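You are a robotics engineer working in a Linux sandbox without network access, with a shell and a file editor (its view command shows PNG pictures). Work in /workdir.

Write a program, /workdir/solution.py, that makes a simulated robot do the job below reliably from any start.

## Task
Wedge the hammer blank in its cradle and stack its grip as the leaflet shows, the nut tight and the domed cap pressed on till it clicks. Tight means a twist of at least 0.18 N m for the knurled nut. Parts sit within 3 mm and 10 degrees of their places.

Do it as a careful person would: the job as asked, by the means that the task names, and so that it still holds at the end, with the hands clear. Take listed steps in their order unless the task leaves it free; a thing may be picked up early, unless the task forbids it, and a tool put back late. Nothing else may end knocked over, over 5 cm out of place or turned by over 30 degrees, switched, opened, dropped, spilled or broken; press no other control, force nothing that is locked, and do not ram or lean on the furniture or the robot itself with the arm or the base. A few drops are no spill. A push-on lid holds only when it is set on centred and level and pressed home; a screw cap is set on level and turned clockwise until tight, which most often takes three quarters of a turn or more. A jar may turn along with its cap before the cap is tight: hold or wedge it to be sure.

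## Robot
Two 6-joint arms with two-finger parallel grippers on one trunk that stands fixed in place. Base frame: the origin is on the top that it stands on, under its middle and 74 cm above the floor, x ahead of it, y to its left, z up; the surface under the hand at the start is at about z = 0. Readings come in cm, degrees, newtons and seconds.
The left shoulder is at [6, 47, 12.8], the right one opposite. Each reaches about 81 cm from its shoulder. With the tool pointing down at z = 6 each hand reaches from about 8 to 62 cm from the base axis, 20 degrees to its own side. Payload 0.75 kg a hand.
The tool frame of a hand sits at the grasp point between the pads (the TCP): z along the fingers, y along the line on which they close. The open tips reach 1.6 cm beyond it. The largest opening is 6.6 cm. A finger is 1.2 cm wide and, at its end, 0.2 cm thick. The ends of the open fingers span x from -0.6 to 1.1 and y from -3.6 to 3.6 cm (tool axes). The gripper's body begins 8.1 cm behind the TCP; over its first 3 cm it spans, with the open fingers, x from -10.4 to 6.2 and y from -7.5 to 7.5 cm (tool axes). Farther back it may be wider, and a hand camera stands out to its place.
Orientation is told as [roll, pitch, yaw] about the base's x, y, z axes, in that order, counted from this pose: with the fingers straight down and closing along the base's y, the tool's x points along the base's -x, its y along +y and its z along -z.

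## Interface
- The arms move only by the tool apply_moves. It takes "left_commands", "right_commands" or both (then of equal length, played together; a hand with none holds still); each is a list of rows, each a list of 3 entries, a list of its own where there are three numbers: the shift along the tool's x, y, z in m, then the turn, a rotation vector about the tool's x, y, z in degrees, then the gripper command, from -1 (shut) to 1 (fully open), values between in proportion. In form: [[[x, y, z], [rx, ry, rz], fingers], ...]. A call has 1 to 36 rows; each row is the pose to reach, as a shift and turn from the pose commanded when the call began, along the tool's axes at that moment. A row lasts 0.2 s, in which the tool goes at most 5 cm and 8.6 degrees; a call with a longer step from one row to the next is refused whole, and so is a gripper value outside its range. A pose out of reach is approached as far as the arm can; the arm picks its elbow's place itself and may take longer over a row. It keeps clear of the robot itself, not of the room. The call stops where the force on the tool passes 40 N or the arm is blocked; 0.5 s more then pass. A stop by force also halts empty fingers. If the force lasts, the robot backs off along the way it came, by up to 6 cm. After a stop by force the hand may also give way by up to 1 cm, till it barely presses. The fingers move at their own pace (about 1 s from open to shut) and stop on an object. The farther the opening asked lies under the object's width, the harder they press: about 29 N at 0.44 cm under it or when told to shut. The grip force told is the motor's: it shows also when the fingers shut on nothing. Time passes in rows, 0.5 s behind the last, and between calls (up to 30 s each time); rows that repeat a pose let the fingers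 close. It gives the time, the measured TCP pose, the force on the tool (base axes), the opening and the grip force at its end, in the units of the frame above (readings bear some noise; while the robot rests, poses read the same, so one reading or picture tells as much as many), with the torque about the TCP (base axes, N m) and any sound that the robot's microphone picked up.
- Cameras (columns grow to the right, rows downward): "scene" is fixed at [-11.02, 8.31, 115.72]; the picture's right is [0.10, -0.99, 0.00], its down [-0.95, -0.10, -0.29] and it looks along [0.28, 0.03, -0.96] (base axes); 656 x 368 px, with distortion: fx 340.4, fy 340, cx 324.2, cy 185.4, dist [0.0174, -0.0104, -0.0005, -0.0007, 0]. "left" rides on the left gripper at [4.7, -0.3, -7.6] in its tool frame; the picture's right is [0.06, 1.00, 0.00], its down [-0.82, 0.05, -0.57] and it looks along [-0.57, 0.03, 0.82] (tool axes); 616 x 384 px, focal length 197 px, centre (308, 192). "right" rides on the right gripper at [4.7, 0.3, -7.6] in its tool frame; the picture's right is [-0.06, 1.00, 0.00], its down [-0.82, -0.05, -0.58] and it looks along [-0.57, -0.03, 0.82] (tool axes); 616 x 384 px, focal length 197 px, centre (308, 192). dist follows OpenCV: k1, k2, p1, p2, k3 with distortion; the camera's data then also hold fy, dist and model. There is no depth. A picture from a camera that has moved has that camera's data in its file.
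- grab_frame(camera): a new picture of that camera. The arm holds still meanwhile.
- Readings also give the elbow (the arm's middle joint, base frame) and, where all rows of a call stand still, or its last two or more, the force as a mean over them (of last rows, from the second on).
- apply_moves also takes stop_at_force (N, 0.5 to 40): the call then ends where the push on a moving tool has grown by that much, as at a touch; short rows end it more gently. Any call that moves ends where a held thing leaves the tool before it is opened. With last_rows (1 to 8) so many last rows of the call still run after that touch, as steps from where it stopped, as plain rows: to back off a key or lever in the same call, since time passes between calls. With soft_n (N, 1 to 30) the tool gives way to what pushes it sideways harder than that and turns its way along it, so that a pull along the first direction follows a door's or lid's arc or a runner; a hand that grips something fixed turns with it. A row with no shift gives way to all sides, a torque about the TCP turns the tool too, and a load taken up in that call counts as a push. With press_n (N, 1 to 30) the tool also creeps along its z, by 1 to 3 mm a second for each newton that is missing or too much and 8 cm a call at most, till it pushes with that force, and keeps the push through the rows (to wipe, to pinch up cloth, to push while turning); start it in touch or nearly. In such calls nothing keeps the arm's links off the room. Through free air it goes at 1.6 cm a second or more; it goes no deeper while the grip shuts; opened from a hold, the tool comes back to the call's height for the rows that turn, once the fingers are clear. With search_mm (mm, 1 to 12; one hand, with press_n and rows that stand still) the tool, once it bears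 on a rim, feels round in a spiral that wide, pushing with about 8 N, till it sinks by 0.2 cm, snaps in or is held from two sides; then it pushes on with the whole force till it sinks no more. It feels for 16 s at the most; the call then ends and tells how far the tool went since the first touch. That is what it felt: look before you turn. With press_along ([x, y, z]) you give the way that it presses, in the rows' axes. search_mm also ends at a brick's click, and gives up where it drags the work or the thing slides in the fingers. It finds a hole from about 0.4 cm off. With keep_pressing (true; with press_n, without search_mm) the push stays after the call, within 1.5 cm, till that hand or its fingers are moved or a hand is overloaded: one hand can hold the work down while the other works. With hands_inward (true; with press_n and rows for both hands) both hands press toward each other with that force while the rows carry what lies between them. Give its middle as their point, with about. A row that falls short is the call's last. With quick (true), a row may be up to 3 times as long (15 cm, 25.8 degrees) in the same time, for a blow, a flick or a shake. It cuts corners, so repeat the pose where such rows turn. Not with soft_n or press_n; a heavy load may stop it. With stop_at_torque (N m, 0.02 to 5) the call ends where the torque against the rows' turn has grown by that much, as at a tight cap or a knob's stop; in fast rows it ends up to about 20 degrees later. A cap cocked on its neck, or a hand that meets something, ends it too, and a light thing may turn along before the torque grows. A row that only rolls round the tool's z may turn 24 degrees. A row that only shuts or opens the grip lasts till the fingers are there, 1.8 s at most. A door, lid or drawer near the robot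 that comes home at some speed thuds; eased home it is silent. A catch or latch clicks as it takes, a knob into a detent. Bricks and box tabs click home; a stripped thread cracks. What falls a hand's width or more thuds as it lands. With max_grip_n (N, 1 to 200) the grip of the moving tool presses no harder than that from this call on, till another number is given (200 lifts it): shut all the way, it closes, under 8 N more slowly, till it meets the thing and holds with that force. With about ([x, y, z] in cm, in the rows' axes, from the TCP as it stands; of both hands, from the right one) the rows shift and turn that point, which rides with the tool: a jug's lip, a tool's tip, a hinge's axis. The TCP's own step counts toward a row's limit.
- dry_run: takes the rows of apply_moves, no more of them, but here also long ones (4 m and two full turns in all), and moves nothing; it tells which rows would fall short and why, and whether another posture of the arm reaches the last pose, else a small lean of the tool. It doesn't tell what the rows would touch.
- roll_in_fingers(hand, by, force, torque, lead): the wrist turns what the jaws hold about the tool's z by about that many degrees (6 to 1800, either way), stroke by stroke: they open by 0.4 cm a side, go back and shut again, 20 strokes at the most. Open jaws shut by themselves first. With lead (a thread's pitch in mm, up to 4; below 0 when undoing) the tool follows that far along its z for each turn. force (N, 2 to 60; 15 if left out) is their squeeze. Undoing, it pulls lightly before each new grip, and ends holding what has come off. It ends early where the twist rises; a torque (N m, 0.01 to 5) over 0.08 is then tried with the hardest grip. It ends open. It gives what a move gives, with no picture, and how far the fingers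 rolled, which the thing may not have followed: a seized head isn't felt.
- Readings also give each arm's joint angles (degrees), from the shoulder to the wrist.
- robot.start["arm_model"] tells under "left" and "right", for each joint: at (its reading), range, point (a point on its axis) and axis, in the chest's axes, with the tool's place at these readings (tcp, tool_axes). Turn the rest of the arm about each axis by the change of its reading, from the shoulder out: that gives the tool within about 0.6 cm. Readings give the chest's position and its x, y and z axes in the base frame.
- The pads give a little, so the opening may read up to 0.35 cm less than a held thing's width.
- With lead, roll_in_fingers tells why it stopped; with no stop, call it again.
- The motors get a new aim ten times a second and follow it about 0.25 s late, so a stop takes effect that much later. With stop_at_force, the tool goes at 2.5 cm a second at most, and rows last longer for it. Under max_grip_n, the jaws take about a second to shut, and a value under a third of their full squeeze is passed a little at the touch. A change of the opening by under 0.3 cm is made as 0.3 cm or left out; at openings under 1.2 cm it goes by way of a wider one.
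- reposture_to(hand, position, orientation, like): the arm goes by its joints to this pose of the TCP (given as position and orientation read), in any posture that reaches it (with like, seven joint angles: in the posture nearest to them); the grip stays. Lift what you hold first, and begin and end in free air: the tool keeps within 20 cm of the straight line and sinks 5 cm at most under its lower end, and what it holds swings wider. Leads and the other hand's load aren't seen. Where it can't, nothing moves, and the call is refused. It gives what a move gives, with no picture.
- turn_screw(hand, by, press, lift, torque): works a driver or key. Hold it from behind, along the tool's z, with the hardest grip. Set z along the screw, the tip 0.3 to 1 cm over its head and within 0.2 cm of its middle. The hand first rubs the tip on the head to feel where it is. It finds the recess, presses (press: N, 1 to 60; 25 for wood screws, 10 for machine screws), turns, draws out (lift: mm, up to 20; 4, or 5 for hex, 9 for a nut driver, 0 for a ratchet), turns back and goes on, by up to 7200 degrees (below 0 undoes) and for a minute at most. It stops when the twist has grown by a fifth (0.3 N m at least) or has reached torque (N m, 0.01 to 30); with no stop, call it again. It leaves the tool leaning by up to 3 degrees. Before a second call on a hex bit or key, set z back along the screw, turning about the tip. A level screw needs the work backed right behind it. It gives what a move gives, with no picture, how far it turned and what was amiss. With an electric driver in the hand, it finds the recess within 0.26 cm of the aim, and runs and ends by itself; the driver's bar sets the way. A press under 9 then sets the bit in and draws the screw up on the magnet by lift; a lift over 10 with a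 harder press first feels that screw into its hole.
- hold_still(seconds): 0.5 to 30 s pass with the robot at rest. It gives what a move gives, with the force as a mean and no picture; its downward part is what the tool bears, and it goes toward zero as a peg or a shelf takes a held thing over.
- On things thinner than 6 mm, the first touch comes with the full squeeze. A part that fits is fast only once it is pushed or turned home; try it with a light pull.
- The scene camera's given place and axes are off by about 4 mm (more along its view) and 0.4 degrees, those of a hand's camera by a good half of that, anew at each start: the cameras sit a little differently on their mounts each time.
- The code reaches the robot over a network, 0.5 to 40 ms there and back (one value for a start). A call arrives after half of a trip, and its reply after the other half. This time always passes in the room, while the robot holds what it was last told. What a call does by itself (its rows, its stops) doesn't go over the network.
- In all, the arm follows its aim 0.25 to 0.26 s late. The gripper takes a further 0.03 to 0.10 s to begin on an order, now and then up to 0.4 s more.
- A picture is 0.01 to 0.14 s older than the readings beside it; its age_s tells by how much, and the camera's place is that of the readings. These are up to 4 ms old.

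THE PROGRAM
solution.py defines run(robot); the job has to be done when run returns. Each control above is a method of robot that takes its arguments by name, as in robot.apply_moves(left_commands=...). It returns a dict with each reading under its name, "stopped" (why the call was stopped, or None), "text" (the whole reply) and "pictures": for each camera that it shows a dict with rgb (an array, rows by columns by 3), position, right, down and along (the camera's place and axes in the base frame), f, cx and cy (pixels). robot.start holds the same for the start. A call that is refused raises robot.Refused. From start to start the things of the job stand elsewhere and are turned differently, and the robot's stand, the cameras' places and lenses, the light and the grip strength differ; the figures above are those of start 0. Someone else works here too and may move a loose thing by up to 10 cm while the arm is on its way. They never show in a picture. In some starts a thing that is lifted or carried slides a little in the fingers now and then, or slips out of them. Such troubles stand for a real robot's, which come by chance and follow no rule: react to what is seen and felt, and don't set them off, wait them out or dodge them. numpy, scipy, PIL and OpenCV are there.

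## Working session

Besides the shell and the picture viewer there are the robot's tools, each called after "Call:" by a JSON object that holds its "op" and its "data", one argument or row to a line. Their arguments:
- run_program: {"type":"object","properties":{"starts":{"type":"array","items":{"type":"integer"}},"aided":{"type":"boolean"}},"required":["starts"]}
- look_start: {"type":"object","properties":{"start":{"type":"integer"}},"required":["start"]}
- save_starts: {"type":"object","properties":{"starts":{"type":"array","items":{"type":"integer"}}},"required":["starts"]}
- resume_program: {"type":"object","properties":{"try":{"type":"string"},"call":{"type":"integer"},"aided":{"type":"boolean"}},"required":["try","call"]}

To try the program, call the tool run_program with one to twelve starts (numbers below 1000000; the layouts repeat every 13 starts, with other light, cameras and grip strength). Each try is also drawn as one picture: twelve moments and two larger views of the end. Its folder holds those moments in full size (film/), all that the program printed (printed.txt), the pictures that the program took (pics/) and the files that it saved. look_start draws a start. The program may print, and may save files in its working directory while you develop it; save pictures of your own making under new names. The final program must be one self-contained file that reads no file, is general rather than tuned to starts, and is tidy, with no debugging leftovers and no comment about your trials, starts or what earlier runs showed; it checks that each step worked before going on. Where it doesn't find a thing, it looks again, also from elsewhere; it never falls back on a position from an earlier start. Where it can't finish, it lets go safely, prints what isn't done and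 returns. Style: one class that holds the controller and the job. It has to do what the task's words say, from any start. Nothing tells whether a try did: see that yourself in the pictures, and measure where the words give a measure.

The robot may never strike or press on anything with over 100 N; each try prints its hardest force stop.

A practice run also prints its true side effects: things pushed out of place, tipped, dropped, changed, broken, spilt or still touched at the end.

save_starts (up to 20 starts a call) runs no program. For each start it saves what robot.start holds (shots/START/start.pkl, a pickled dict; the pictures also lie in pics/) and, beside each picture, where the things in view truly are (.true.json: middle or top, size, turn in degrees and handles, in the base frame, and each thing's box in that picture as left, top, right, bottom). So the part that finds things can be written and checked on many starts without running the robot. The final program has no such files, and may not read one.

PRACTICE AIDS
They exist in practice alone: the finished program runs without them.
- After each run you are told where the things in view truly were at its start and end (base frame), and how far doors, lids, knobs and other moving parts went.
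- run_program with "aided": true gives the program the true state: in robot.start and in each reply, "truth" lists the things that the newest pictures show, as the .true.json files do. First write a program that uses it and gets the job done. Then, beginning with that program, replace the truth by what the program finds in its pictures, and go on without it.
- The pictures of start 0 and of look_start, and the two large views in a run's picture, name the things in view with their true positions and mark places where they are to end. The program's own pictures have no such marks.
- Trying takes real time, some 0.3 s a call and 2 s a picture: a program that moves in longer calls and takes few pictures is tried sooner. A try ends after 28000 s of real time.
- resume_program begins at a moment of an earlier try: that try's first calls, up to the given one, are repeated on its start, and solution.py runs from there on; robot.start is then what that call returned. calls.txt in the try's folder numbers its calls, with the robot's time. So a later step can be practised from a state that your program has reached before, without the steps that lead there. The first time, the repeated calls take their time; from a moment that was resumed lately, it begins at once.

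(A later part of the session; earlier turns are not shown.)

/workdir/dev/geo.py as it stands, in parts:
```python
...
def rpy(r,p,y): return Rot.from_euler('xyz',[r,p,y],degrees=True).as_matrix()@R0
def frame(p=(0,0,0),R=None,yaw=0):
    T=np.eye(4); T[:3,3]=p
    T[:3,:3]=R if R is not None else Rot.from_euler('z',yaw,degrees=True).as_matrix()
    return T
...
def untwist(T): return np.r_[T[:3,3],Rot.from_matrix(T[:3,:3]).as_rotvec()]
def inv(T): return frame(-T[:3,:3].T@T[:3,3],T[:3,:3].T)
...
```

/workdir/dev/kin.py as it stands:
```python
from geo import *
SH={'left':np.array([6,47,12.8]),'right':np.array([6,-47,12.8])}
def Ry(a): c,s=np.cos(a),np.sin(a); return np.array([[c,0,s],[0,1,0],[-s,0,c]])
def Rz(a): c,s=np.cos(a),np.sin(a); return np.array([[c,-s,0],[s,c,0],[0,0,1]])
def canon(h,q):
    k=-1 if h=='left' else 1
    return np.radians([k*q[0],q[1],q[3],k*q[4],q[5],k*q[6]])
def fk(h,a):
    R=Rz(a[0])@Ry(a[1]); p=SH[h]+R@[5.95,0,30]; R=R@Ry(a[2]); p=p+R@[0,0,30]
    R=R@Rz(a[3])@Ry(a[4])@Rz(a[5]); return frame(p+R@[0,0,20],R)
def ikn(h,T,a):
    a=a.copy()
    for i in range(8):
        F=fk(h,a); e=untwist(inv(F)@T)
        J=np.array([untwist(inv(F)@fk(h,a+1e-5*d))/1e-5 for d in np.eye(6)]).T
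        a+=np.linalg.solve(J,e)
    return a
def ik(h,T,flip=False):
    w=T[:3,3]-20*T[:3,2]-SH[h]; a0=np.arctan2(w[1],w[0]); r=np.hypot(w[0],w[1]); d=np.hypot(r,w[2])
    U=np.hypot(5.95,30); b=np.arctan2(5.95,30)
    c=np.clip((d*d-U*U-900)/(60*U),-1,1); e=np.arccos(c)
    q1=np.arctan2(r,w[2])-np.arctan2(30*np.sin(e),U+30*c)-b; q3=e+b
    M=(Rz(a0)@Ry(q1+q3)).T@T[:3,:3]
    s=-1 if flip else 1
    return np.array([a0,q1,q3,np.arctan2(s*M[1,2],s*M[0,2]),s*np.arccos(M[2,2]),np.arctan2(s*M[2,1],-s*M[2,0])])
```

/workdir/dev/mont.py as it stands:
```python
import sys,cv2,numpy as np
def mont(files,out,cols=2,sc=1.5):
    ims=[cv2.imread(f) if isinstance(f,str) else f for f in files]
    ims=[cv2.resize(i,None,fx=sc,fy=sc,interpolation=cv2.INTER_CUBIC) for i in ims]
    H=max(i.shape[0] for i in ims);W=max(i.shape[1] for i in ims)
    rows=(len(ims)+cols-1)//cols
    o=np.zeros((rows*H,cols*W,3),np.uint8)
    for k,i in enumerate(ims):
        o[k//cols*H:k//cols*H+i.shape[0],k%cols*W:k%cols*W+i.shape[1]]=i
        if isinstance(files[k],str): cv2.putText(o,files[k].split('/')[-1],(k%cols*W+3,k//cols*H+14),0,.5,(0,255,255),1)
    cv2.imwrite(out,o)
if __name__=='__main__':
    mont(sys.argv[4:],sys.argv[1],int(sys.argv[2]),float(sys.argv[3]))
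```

```bash
cd /workdir; cat > tmp/t8.py <<'EOF'
import sys;sys.path.insert(0,'dev')
from ba import *
L=[d for d in pickle.load(open('runs/004_start0/log.pkl','rb')) if d['tag']!='s']
print([(i,d['cam'],d['tag'],d['rd']['right_grip_width']) for i,d in enumerate(L)])
g=lambda im:(255*(im/255.)**.55).astype(np.uint8)
mont([g(L[i]['pic']['rgb'][:,:,::-1]) for i in (6,10,12)]+[g(L[i]['pic']['rgb'][::-1,::-1,::-1].copy()) for i in (1,4,11)],'tmp/a.png',2,1.55)
EOF
python3 tmp/t8.py; python3 - <<'EOF'
import json,glob,collections
S=collections.defaultdict(set)
for f in glob.glob('/workdir/shots/*/pics/*.true.json'):
    for t in json.load(open(f))['things']: S[t['name']].add(tuple(t['size']))
print(dict(S))
EOF
```

```text
[(0, 'left', 'g', 6.59), (1, 'left', 'g', 6.59), (2, 'left', 'g', 6.59), (3, 'left', 'g', 6.59), (4, 'left', 'g', 6.59), (5, 'left', 'g', 0.0), (6, 'right', 'c', 0.0), (7, 'left', 'g', 0.0), (8, 'left', 'g', 0.0), (9, 'left', 'g', 3.31), (10, 'right', 'c', 3.31), (11, 'left', 'g', 6.59), (12, 'right', 'c', 6.59)]
{'forged hammer blank': {(8.5, 2.6, 18.8)}, 'oak wedge': {(3.6, 1.6, 4.6)}, 'brass guard': {(4.0, 3.0, 0.8)}, 'horn spacer': {(3.2, 2.6, 1.0)}, 'fiber spacer': {(3.2, 2.6, 0.8)}, 'leather washer': {(3.4, 2.7, 1.1)}, 'bone ring': {(3.6, 2.9, 1.2)}, 'steel pommel': {(4.0, 3.2, 1.0)}, 'knurled nut': {(2.7, 2.7, 1.2)}, 'domed cap': {(1.6, 1.6, 1.6)}, 'mug': {(11.6, 7.8, 9.5)}, 'leaflet': {(42.0, 19.3, 26.5)}, 'grip chart': {(20.0, 19.3, 26.5)}, 'masking tape': {(11.2, 11.2, 2.5)}}
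```

View /workdir/tmp/a.png

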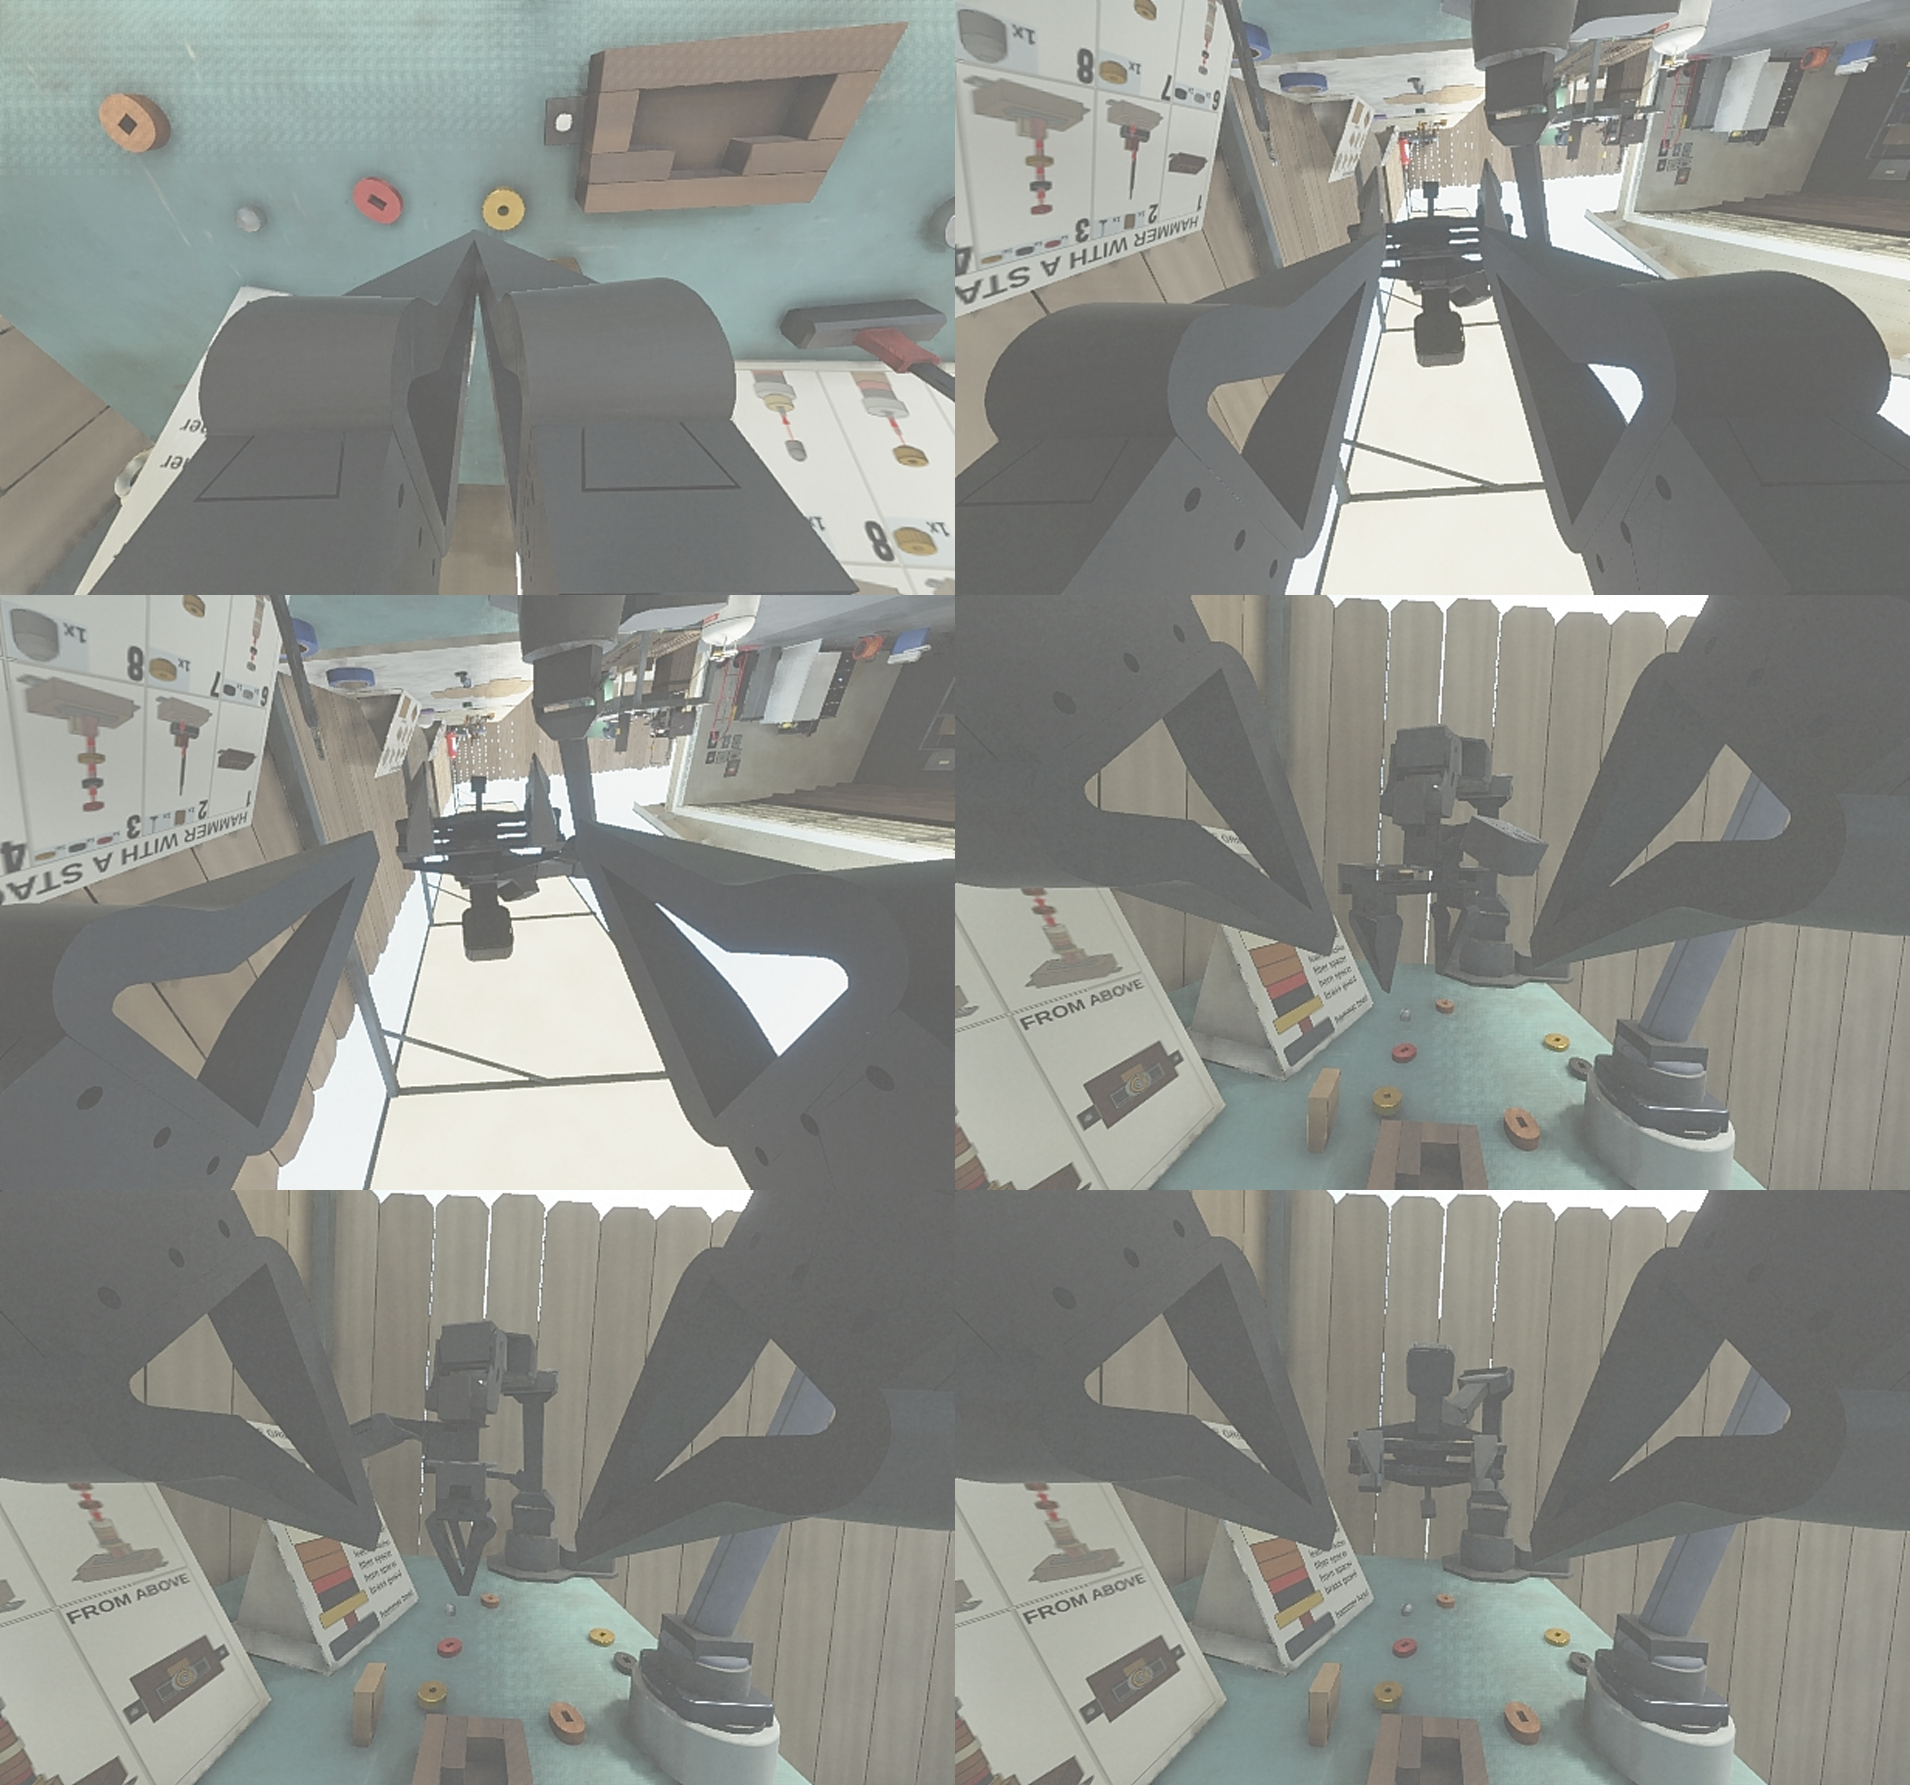

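```bash
cd /workdir; df -h . | tail -1; python3 - <<'EOF'
import pickle,numpy as np
for i in range(13):
    s=pickle.load(open(f'shots/{i}/start.pkl','rb'))
    print(i,s['left_position'],s['left_orientation'],s['right_position'],s['right_orientation'],s['chest position'],s['arm_model']['left']['point'][1],s['arm_model']['right']['point'][1],np.round(s['pictures']['scene']['position']),s['pictures']['left']['f'],s['pictures']['right']['f'])
EOF
python3 dev/mont.py tmp/a.png 4 0.75 $(for i in 0 1 2 3 4 5 6 7 8 9 10 11 12; do echo shots/$i/pics/000_scene.png; done)
```

```text
/dev/vda        252G  1.7G   80G   3% /
0 [31.05, 40.28, 25.04] [0.3, 1.0, -0.1] [39.48, -47.0, 20.22] [-0.1, 1.1, 0.3] [0.01, -0.01, 12.81] [6.0, 47.0, 0.0] [6.0, -47.0, 0.0] [-11.   8. 116.] 196.9 196.9
1 [29.58, 29.64, 34.83] [0.6, 0.9, -0.1] [39.48, -46.96, 20.22] [-0.1, 1.1, 0.1] [-0.0, 0.0, 12.79] [6.0, 47.0, 0.0] [6.0, -47.0, 0.0] [-14. -25. 109.] 196.9 196.9
2 [30.63, 38.27, 31.33] [0.4, 1.0, 0.0] [39.47, -47.01, 20.19] [-0.1, 1.2, -0.1] [0.01, -0.0, 12.79] [6.0, 47.0, 0.0] [6.0, -47.0, 0.0] [ -9.  24. 111.] 196.9 196.9
3 [33.98, 44.82, 25.94] [0.2, 1.0, 0.1] [39.46, -46.85, 20.21] [-0.1, 1.2, 0.1] [0.01, 0.02, 12.82] [6.0, 47.0, 0.0] [6.0, -47.0, 0.0] [-10.  -0.  64.] 196.9 196.9
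4 [30.87, 42.74, 26.95] [0.2, 0.9, 0.0] [39.48, -46.99, 20.23] [0.0, 1.1, 0.2] [-0.0, 0.01, 12.8] [6.0, 47.0, 0.0] [6.0, -47.0, 0.0] [-48.  58.  71.] 196.9 196.9
5 [33.72, 46.98, 24.22] [0.0, 1.0, 0.0] [39.44, -46.9, 20.2] [-0.1, 1.2, 0.5] [0.0, 0.0, 12.8] [6.0, 47.0, 0.0] [6.0, -47.0, 0.0] [-10.  23. 113.] 196.9 196.9
6 [30.88, 36.49, 24.27] [0.4, 1.0, -0.1] [39.47, -46.92, 20.23] [-0.1, 1.1, 0.0] [0.0, -0.0, 12.82] [6.0, 47.0, 0.0] [6.0, -47.0, 0.0] [-35.  62.  67.] 196.9 196.9
7 [37.77, 42.86, 24.62] [0.2, 1.1, 0.1] [39.5, -46.95, 20.19] [-0.1, 1.1, -0.1] [-0.0, -0.01, 12.8] [6.0, 47.0, 0.0] [6.0, -47.0, 0.0] [-21. -22. 110.] 196.9 196.9
8 [32.51, 42.98, 26.86] [0.2, 1.0, 0.1] [28.84, 0.86, 20.84] [-1.7, 0.8, 0.4] [0.01, -0.01, 12.8] [6.0, 47.0, 0.0] [6.0, -47.0, 0.0] [-49.  58.  71.] 196.9 196.9
9 [31.44, 48.12, 30.66] [-0.1, 1.0, 0.0] [39.43, -46.97, 20.2] [0.1, 1.2, 0.2] [0.02, 0.01, 12.82] [6.0, 47.0, 0.0] [6.0, -47.0, 0.0] [-13.  27. 114.] 196.9 196.9
10 [33.34, 35.37, 25.92] [0.4, 1.0, -0.1] [28.77, 0.72, 21.71] [-0.6, 0.3, 0.6] [0.01, 0.0, 12.8] [6.0, 47.0, 0.0] [6.0, -47.0, 0.0] [-30.  57.  79.] 196.9 196.9
11 [33.48, 38.74, 31.92] [0.3, 0.9, 0.0] [39.47, -47.02, 20.24] [-0.1, 1.1, 0.2] [0.0, 0.01, 12.8] [6.0, 47.0, 0.0] [6.0, -47.0, 0.0] [-10.  -3. 112.] 196.9 196.9
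12 [33.38, 36.57, 25.99] [0.3, 1.0, 0.0] [39.49, -47.05, 20.25] [0.0, 1.0, 0.2] [0.0, 0.01, 12.8] [6.0, 47.0, 0.0] [6.0, -47.0, 0.0] [-13.  -7. 113.] 196.9 196.9
```

View /workdir/tmp/a.png

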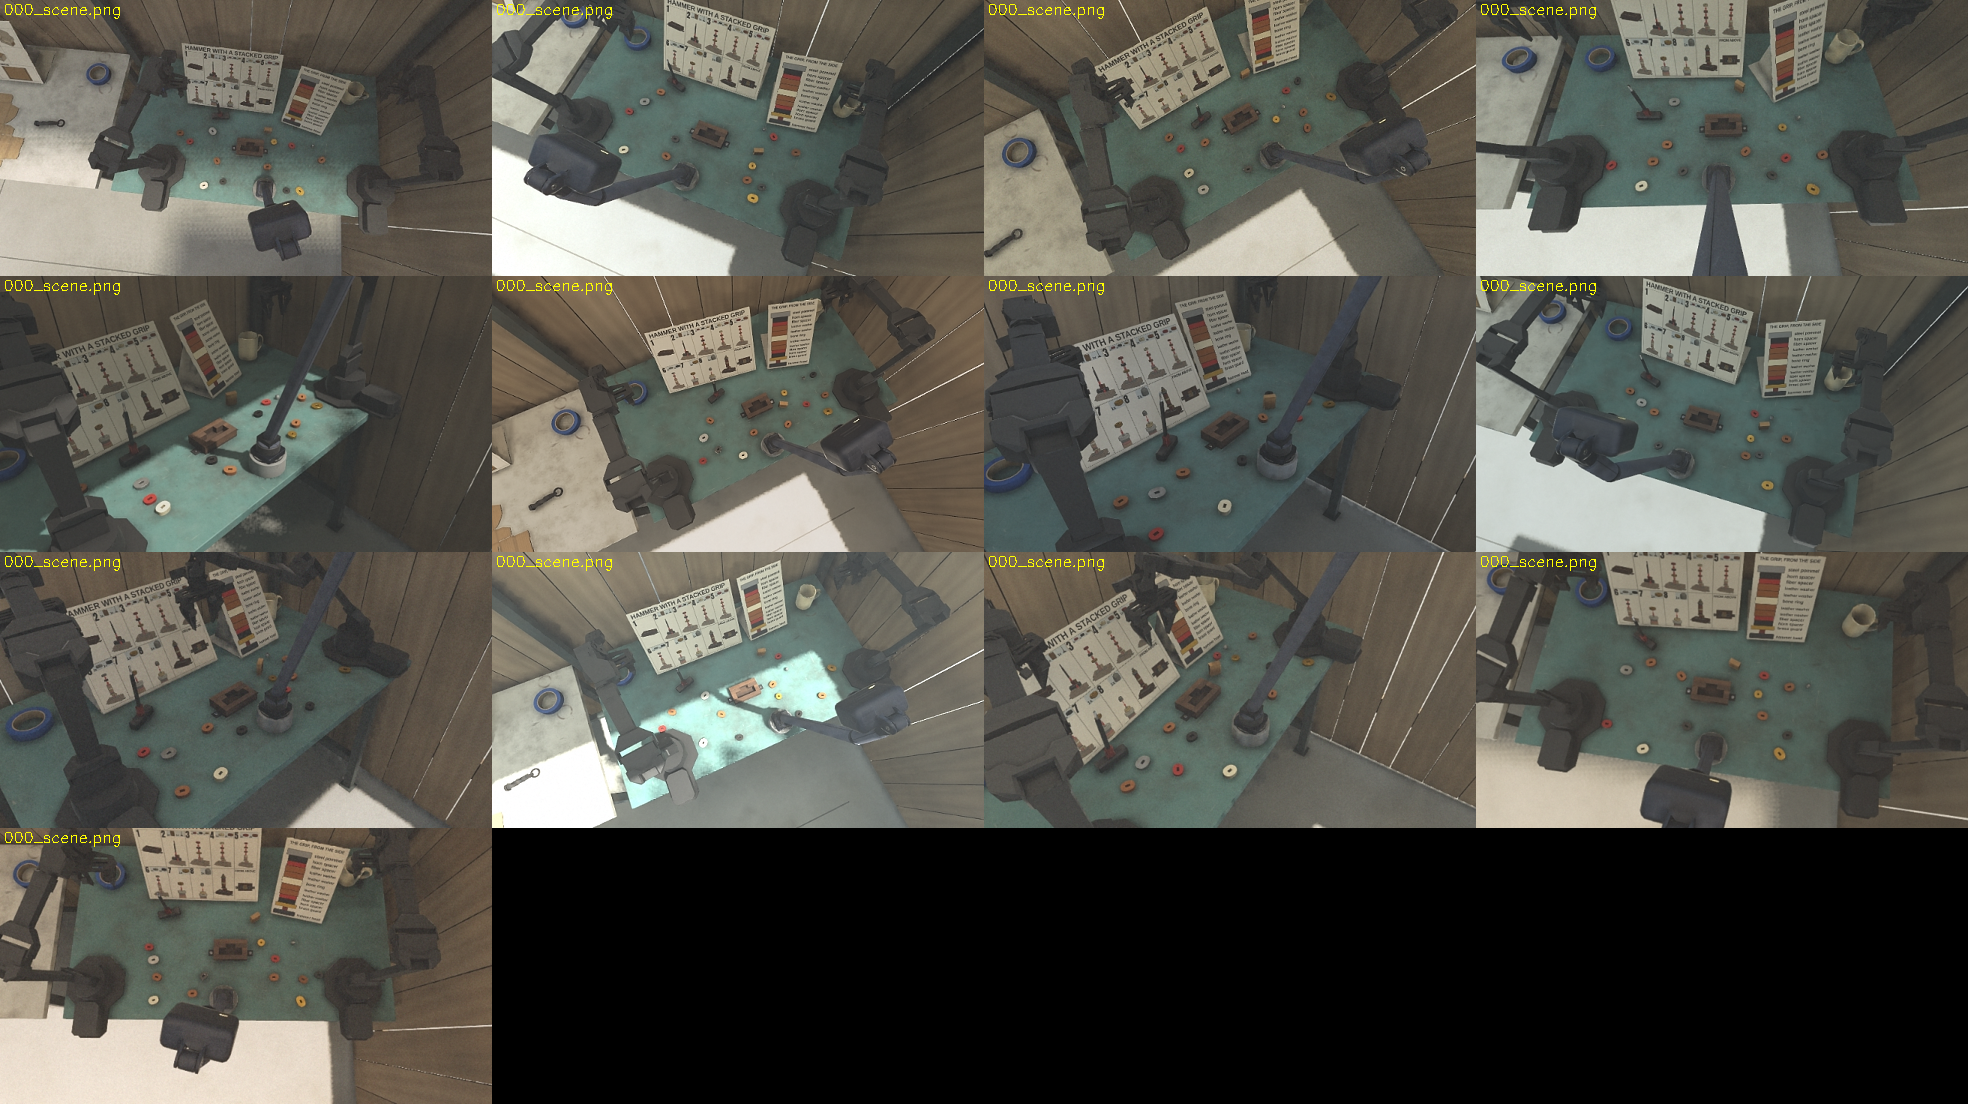

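```bash
cd /workdir; cat > dev/harness.py <<'EOF'


# ---- development harness (not part of the final program) ----
import pickle as _pk, traceback as _tb, time as _tm
class _Rec:
    def __init__(s, robot):
        s._r = robot; s.start = robot.start; s.Refused = robot.Refused; s.log = [('start', {}, s._pack(robot.start), {})]; s.job = None
    def _pack(s, o):
        d = dict(o)
        d['pictures'] = {c: dict(p, rgb=cv2.imencode('.png', p['rgb'])[1]) for c, p in o.get('pictures', {}).items()}
        return d
    def __getattr__(s, name):
        def call(**kw):
            extra = s.job.state() if s.job is not None and hasattr(s.job, 'state') else {}
            try:
                o = getattr(s._r, name)(**kw)
            except s.Refused as e:
                s.log.append((name, kw, {'refused': str(e)}, extra)); print('REFUSED', name, e); raise
            s.log.append((name, kw, s._pack(o), extra))
            return o
        return call
def run(robot):
    rec = _Rec(robot); t = _tm.time()
    try:
        rec.job = Dev(rec); rec.job.main()
    except Exception:
        print(_tb.format_exc())
    finally:
        print('calls', len(rec.log) - 1, 'real', round(_tm.time() - t), 'cpu', round(_tm.process_time()))
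        _pk.dump(rec.log, open('log.pkl', 'wb'))
EOF
cat > dev/e2.py <<'EOF'
import numpy as np, cv2
from scipy.spatial.transform import Rotation as Rot
EOF
sed -n '3,13p' dev/geo.py >> dev/e2.py; tail -n +2 dev/kin.py >> dev/e2.py; cat >> dev/e2.py <<'EOF'
def aim(p,yaw,tilt): return frame(p,rpy(0,-tilt,yaw))
class Dev:
    def __init__(s,r):
        s.r=r; s.last=r.start; s.cmd={}
    def state(s): return {'cmd':{h:v.copy() for h,v in s.cmd.items()}}
    def go(s,h,a):
        a0=s.cmd[h]; n=int(np.ceil(max(abs(a-a0)/np.radians([4,4,4,6,6,7]))))+1
        while True:
            P=[fk(h,a0+(a-a0)*k/n) for k in range(n+1)]
            st=np.array([untwist(inv(A)@B) for A,B in zip(P,P[1:])])
            if np.linalg.norm(st[:,:3],axis=1).max()<4.5 and np.linalg.norm(st[:,3:],axis=1).max()<.14: break
            n+=1
        s.cmd[h]=a
        for i in range(0,n,36):
            rows=[untwist(inv(P[i])@Q) for Q in P[i+1:i+37]]
            o=s.r.apply_moves(**{h+'_commands':[[list(x[:3]/100),list(np.degrees(x[3:])),1.] for x in rows]})
        print(h,np.degrees(a).round(1),np.degrees(a-canon(h,o[h+'_joint angles'])).round(2),o['stopped'])
        s.last=o
    def main(s):
        for h in SH:
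            p=list(s.last[h+'_position']); p[2]=max(p[2],30)
            if abs(p[1])<20: p[2]=24
            s.r.reposture_to(hand=h,position=p,orientation=[0,0,0]); s.cmd[h]=ik(h,aim(p,0,0))
        s.go('right',ik('right',aim((22,-22,30),45,0))) if abs(s.last['right_position'][1])<20 else None
        s.go('right',ik('right',aim((30,-38,30),10,0)))
        for h,k in (('left',1),('right',-1)):
            for x,y,z,yaw,t in [(30,36,30,0,0),(25,36,28,-90,-15),(20,26,28,-90,0),(17,14,27,-90,0),(17,8,24,-90,15),(22,14,29,0,0),(13,14,24,-45,0),(10,26,24,0,-15),(17,8,24,-135,0),(17,12,22,-90,-20),(20,26,30,-20,0),(30,38,30,-10,0)]:
                s.go(h,ik(h,aim((x,y*k,z),yaw*k,t))); s.r.grab_frame(camera=h)
        s.r.grab_frame(camera='scene')
EOF
cat dev/e2.py dev/harness.py > solution.py; python3 -c "import solution"
```

```text
Traceback (most recent call last):
  File "<string>", line 1, in <module>
    import solution
  File "/workdir/solution.py", line 14
    SH={'left':np.array([6,47,12.8]),'right':np.array([6,-47,12.8])}
    ^^
IndentationError: expected an indented block after function definition on line 13
```

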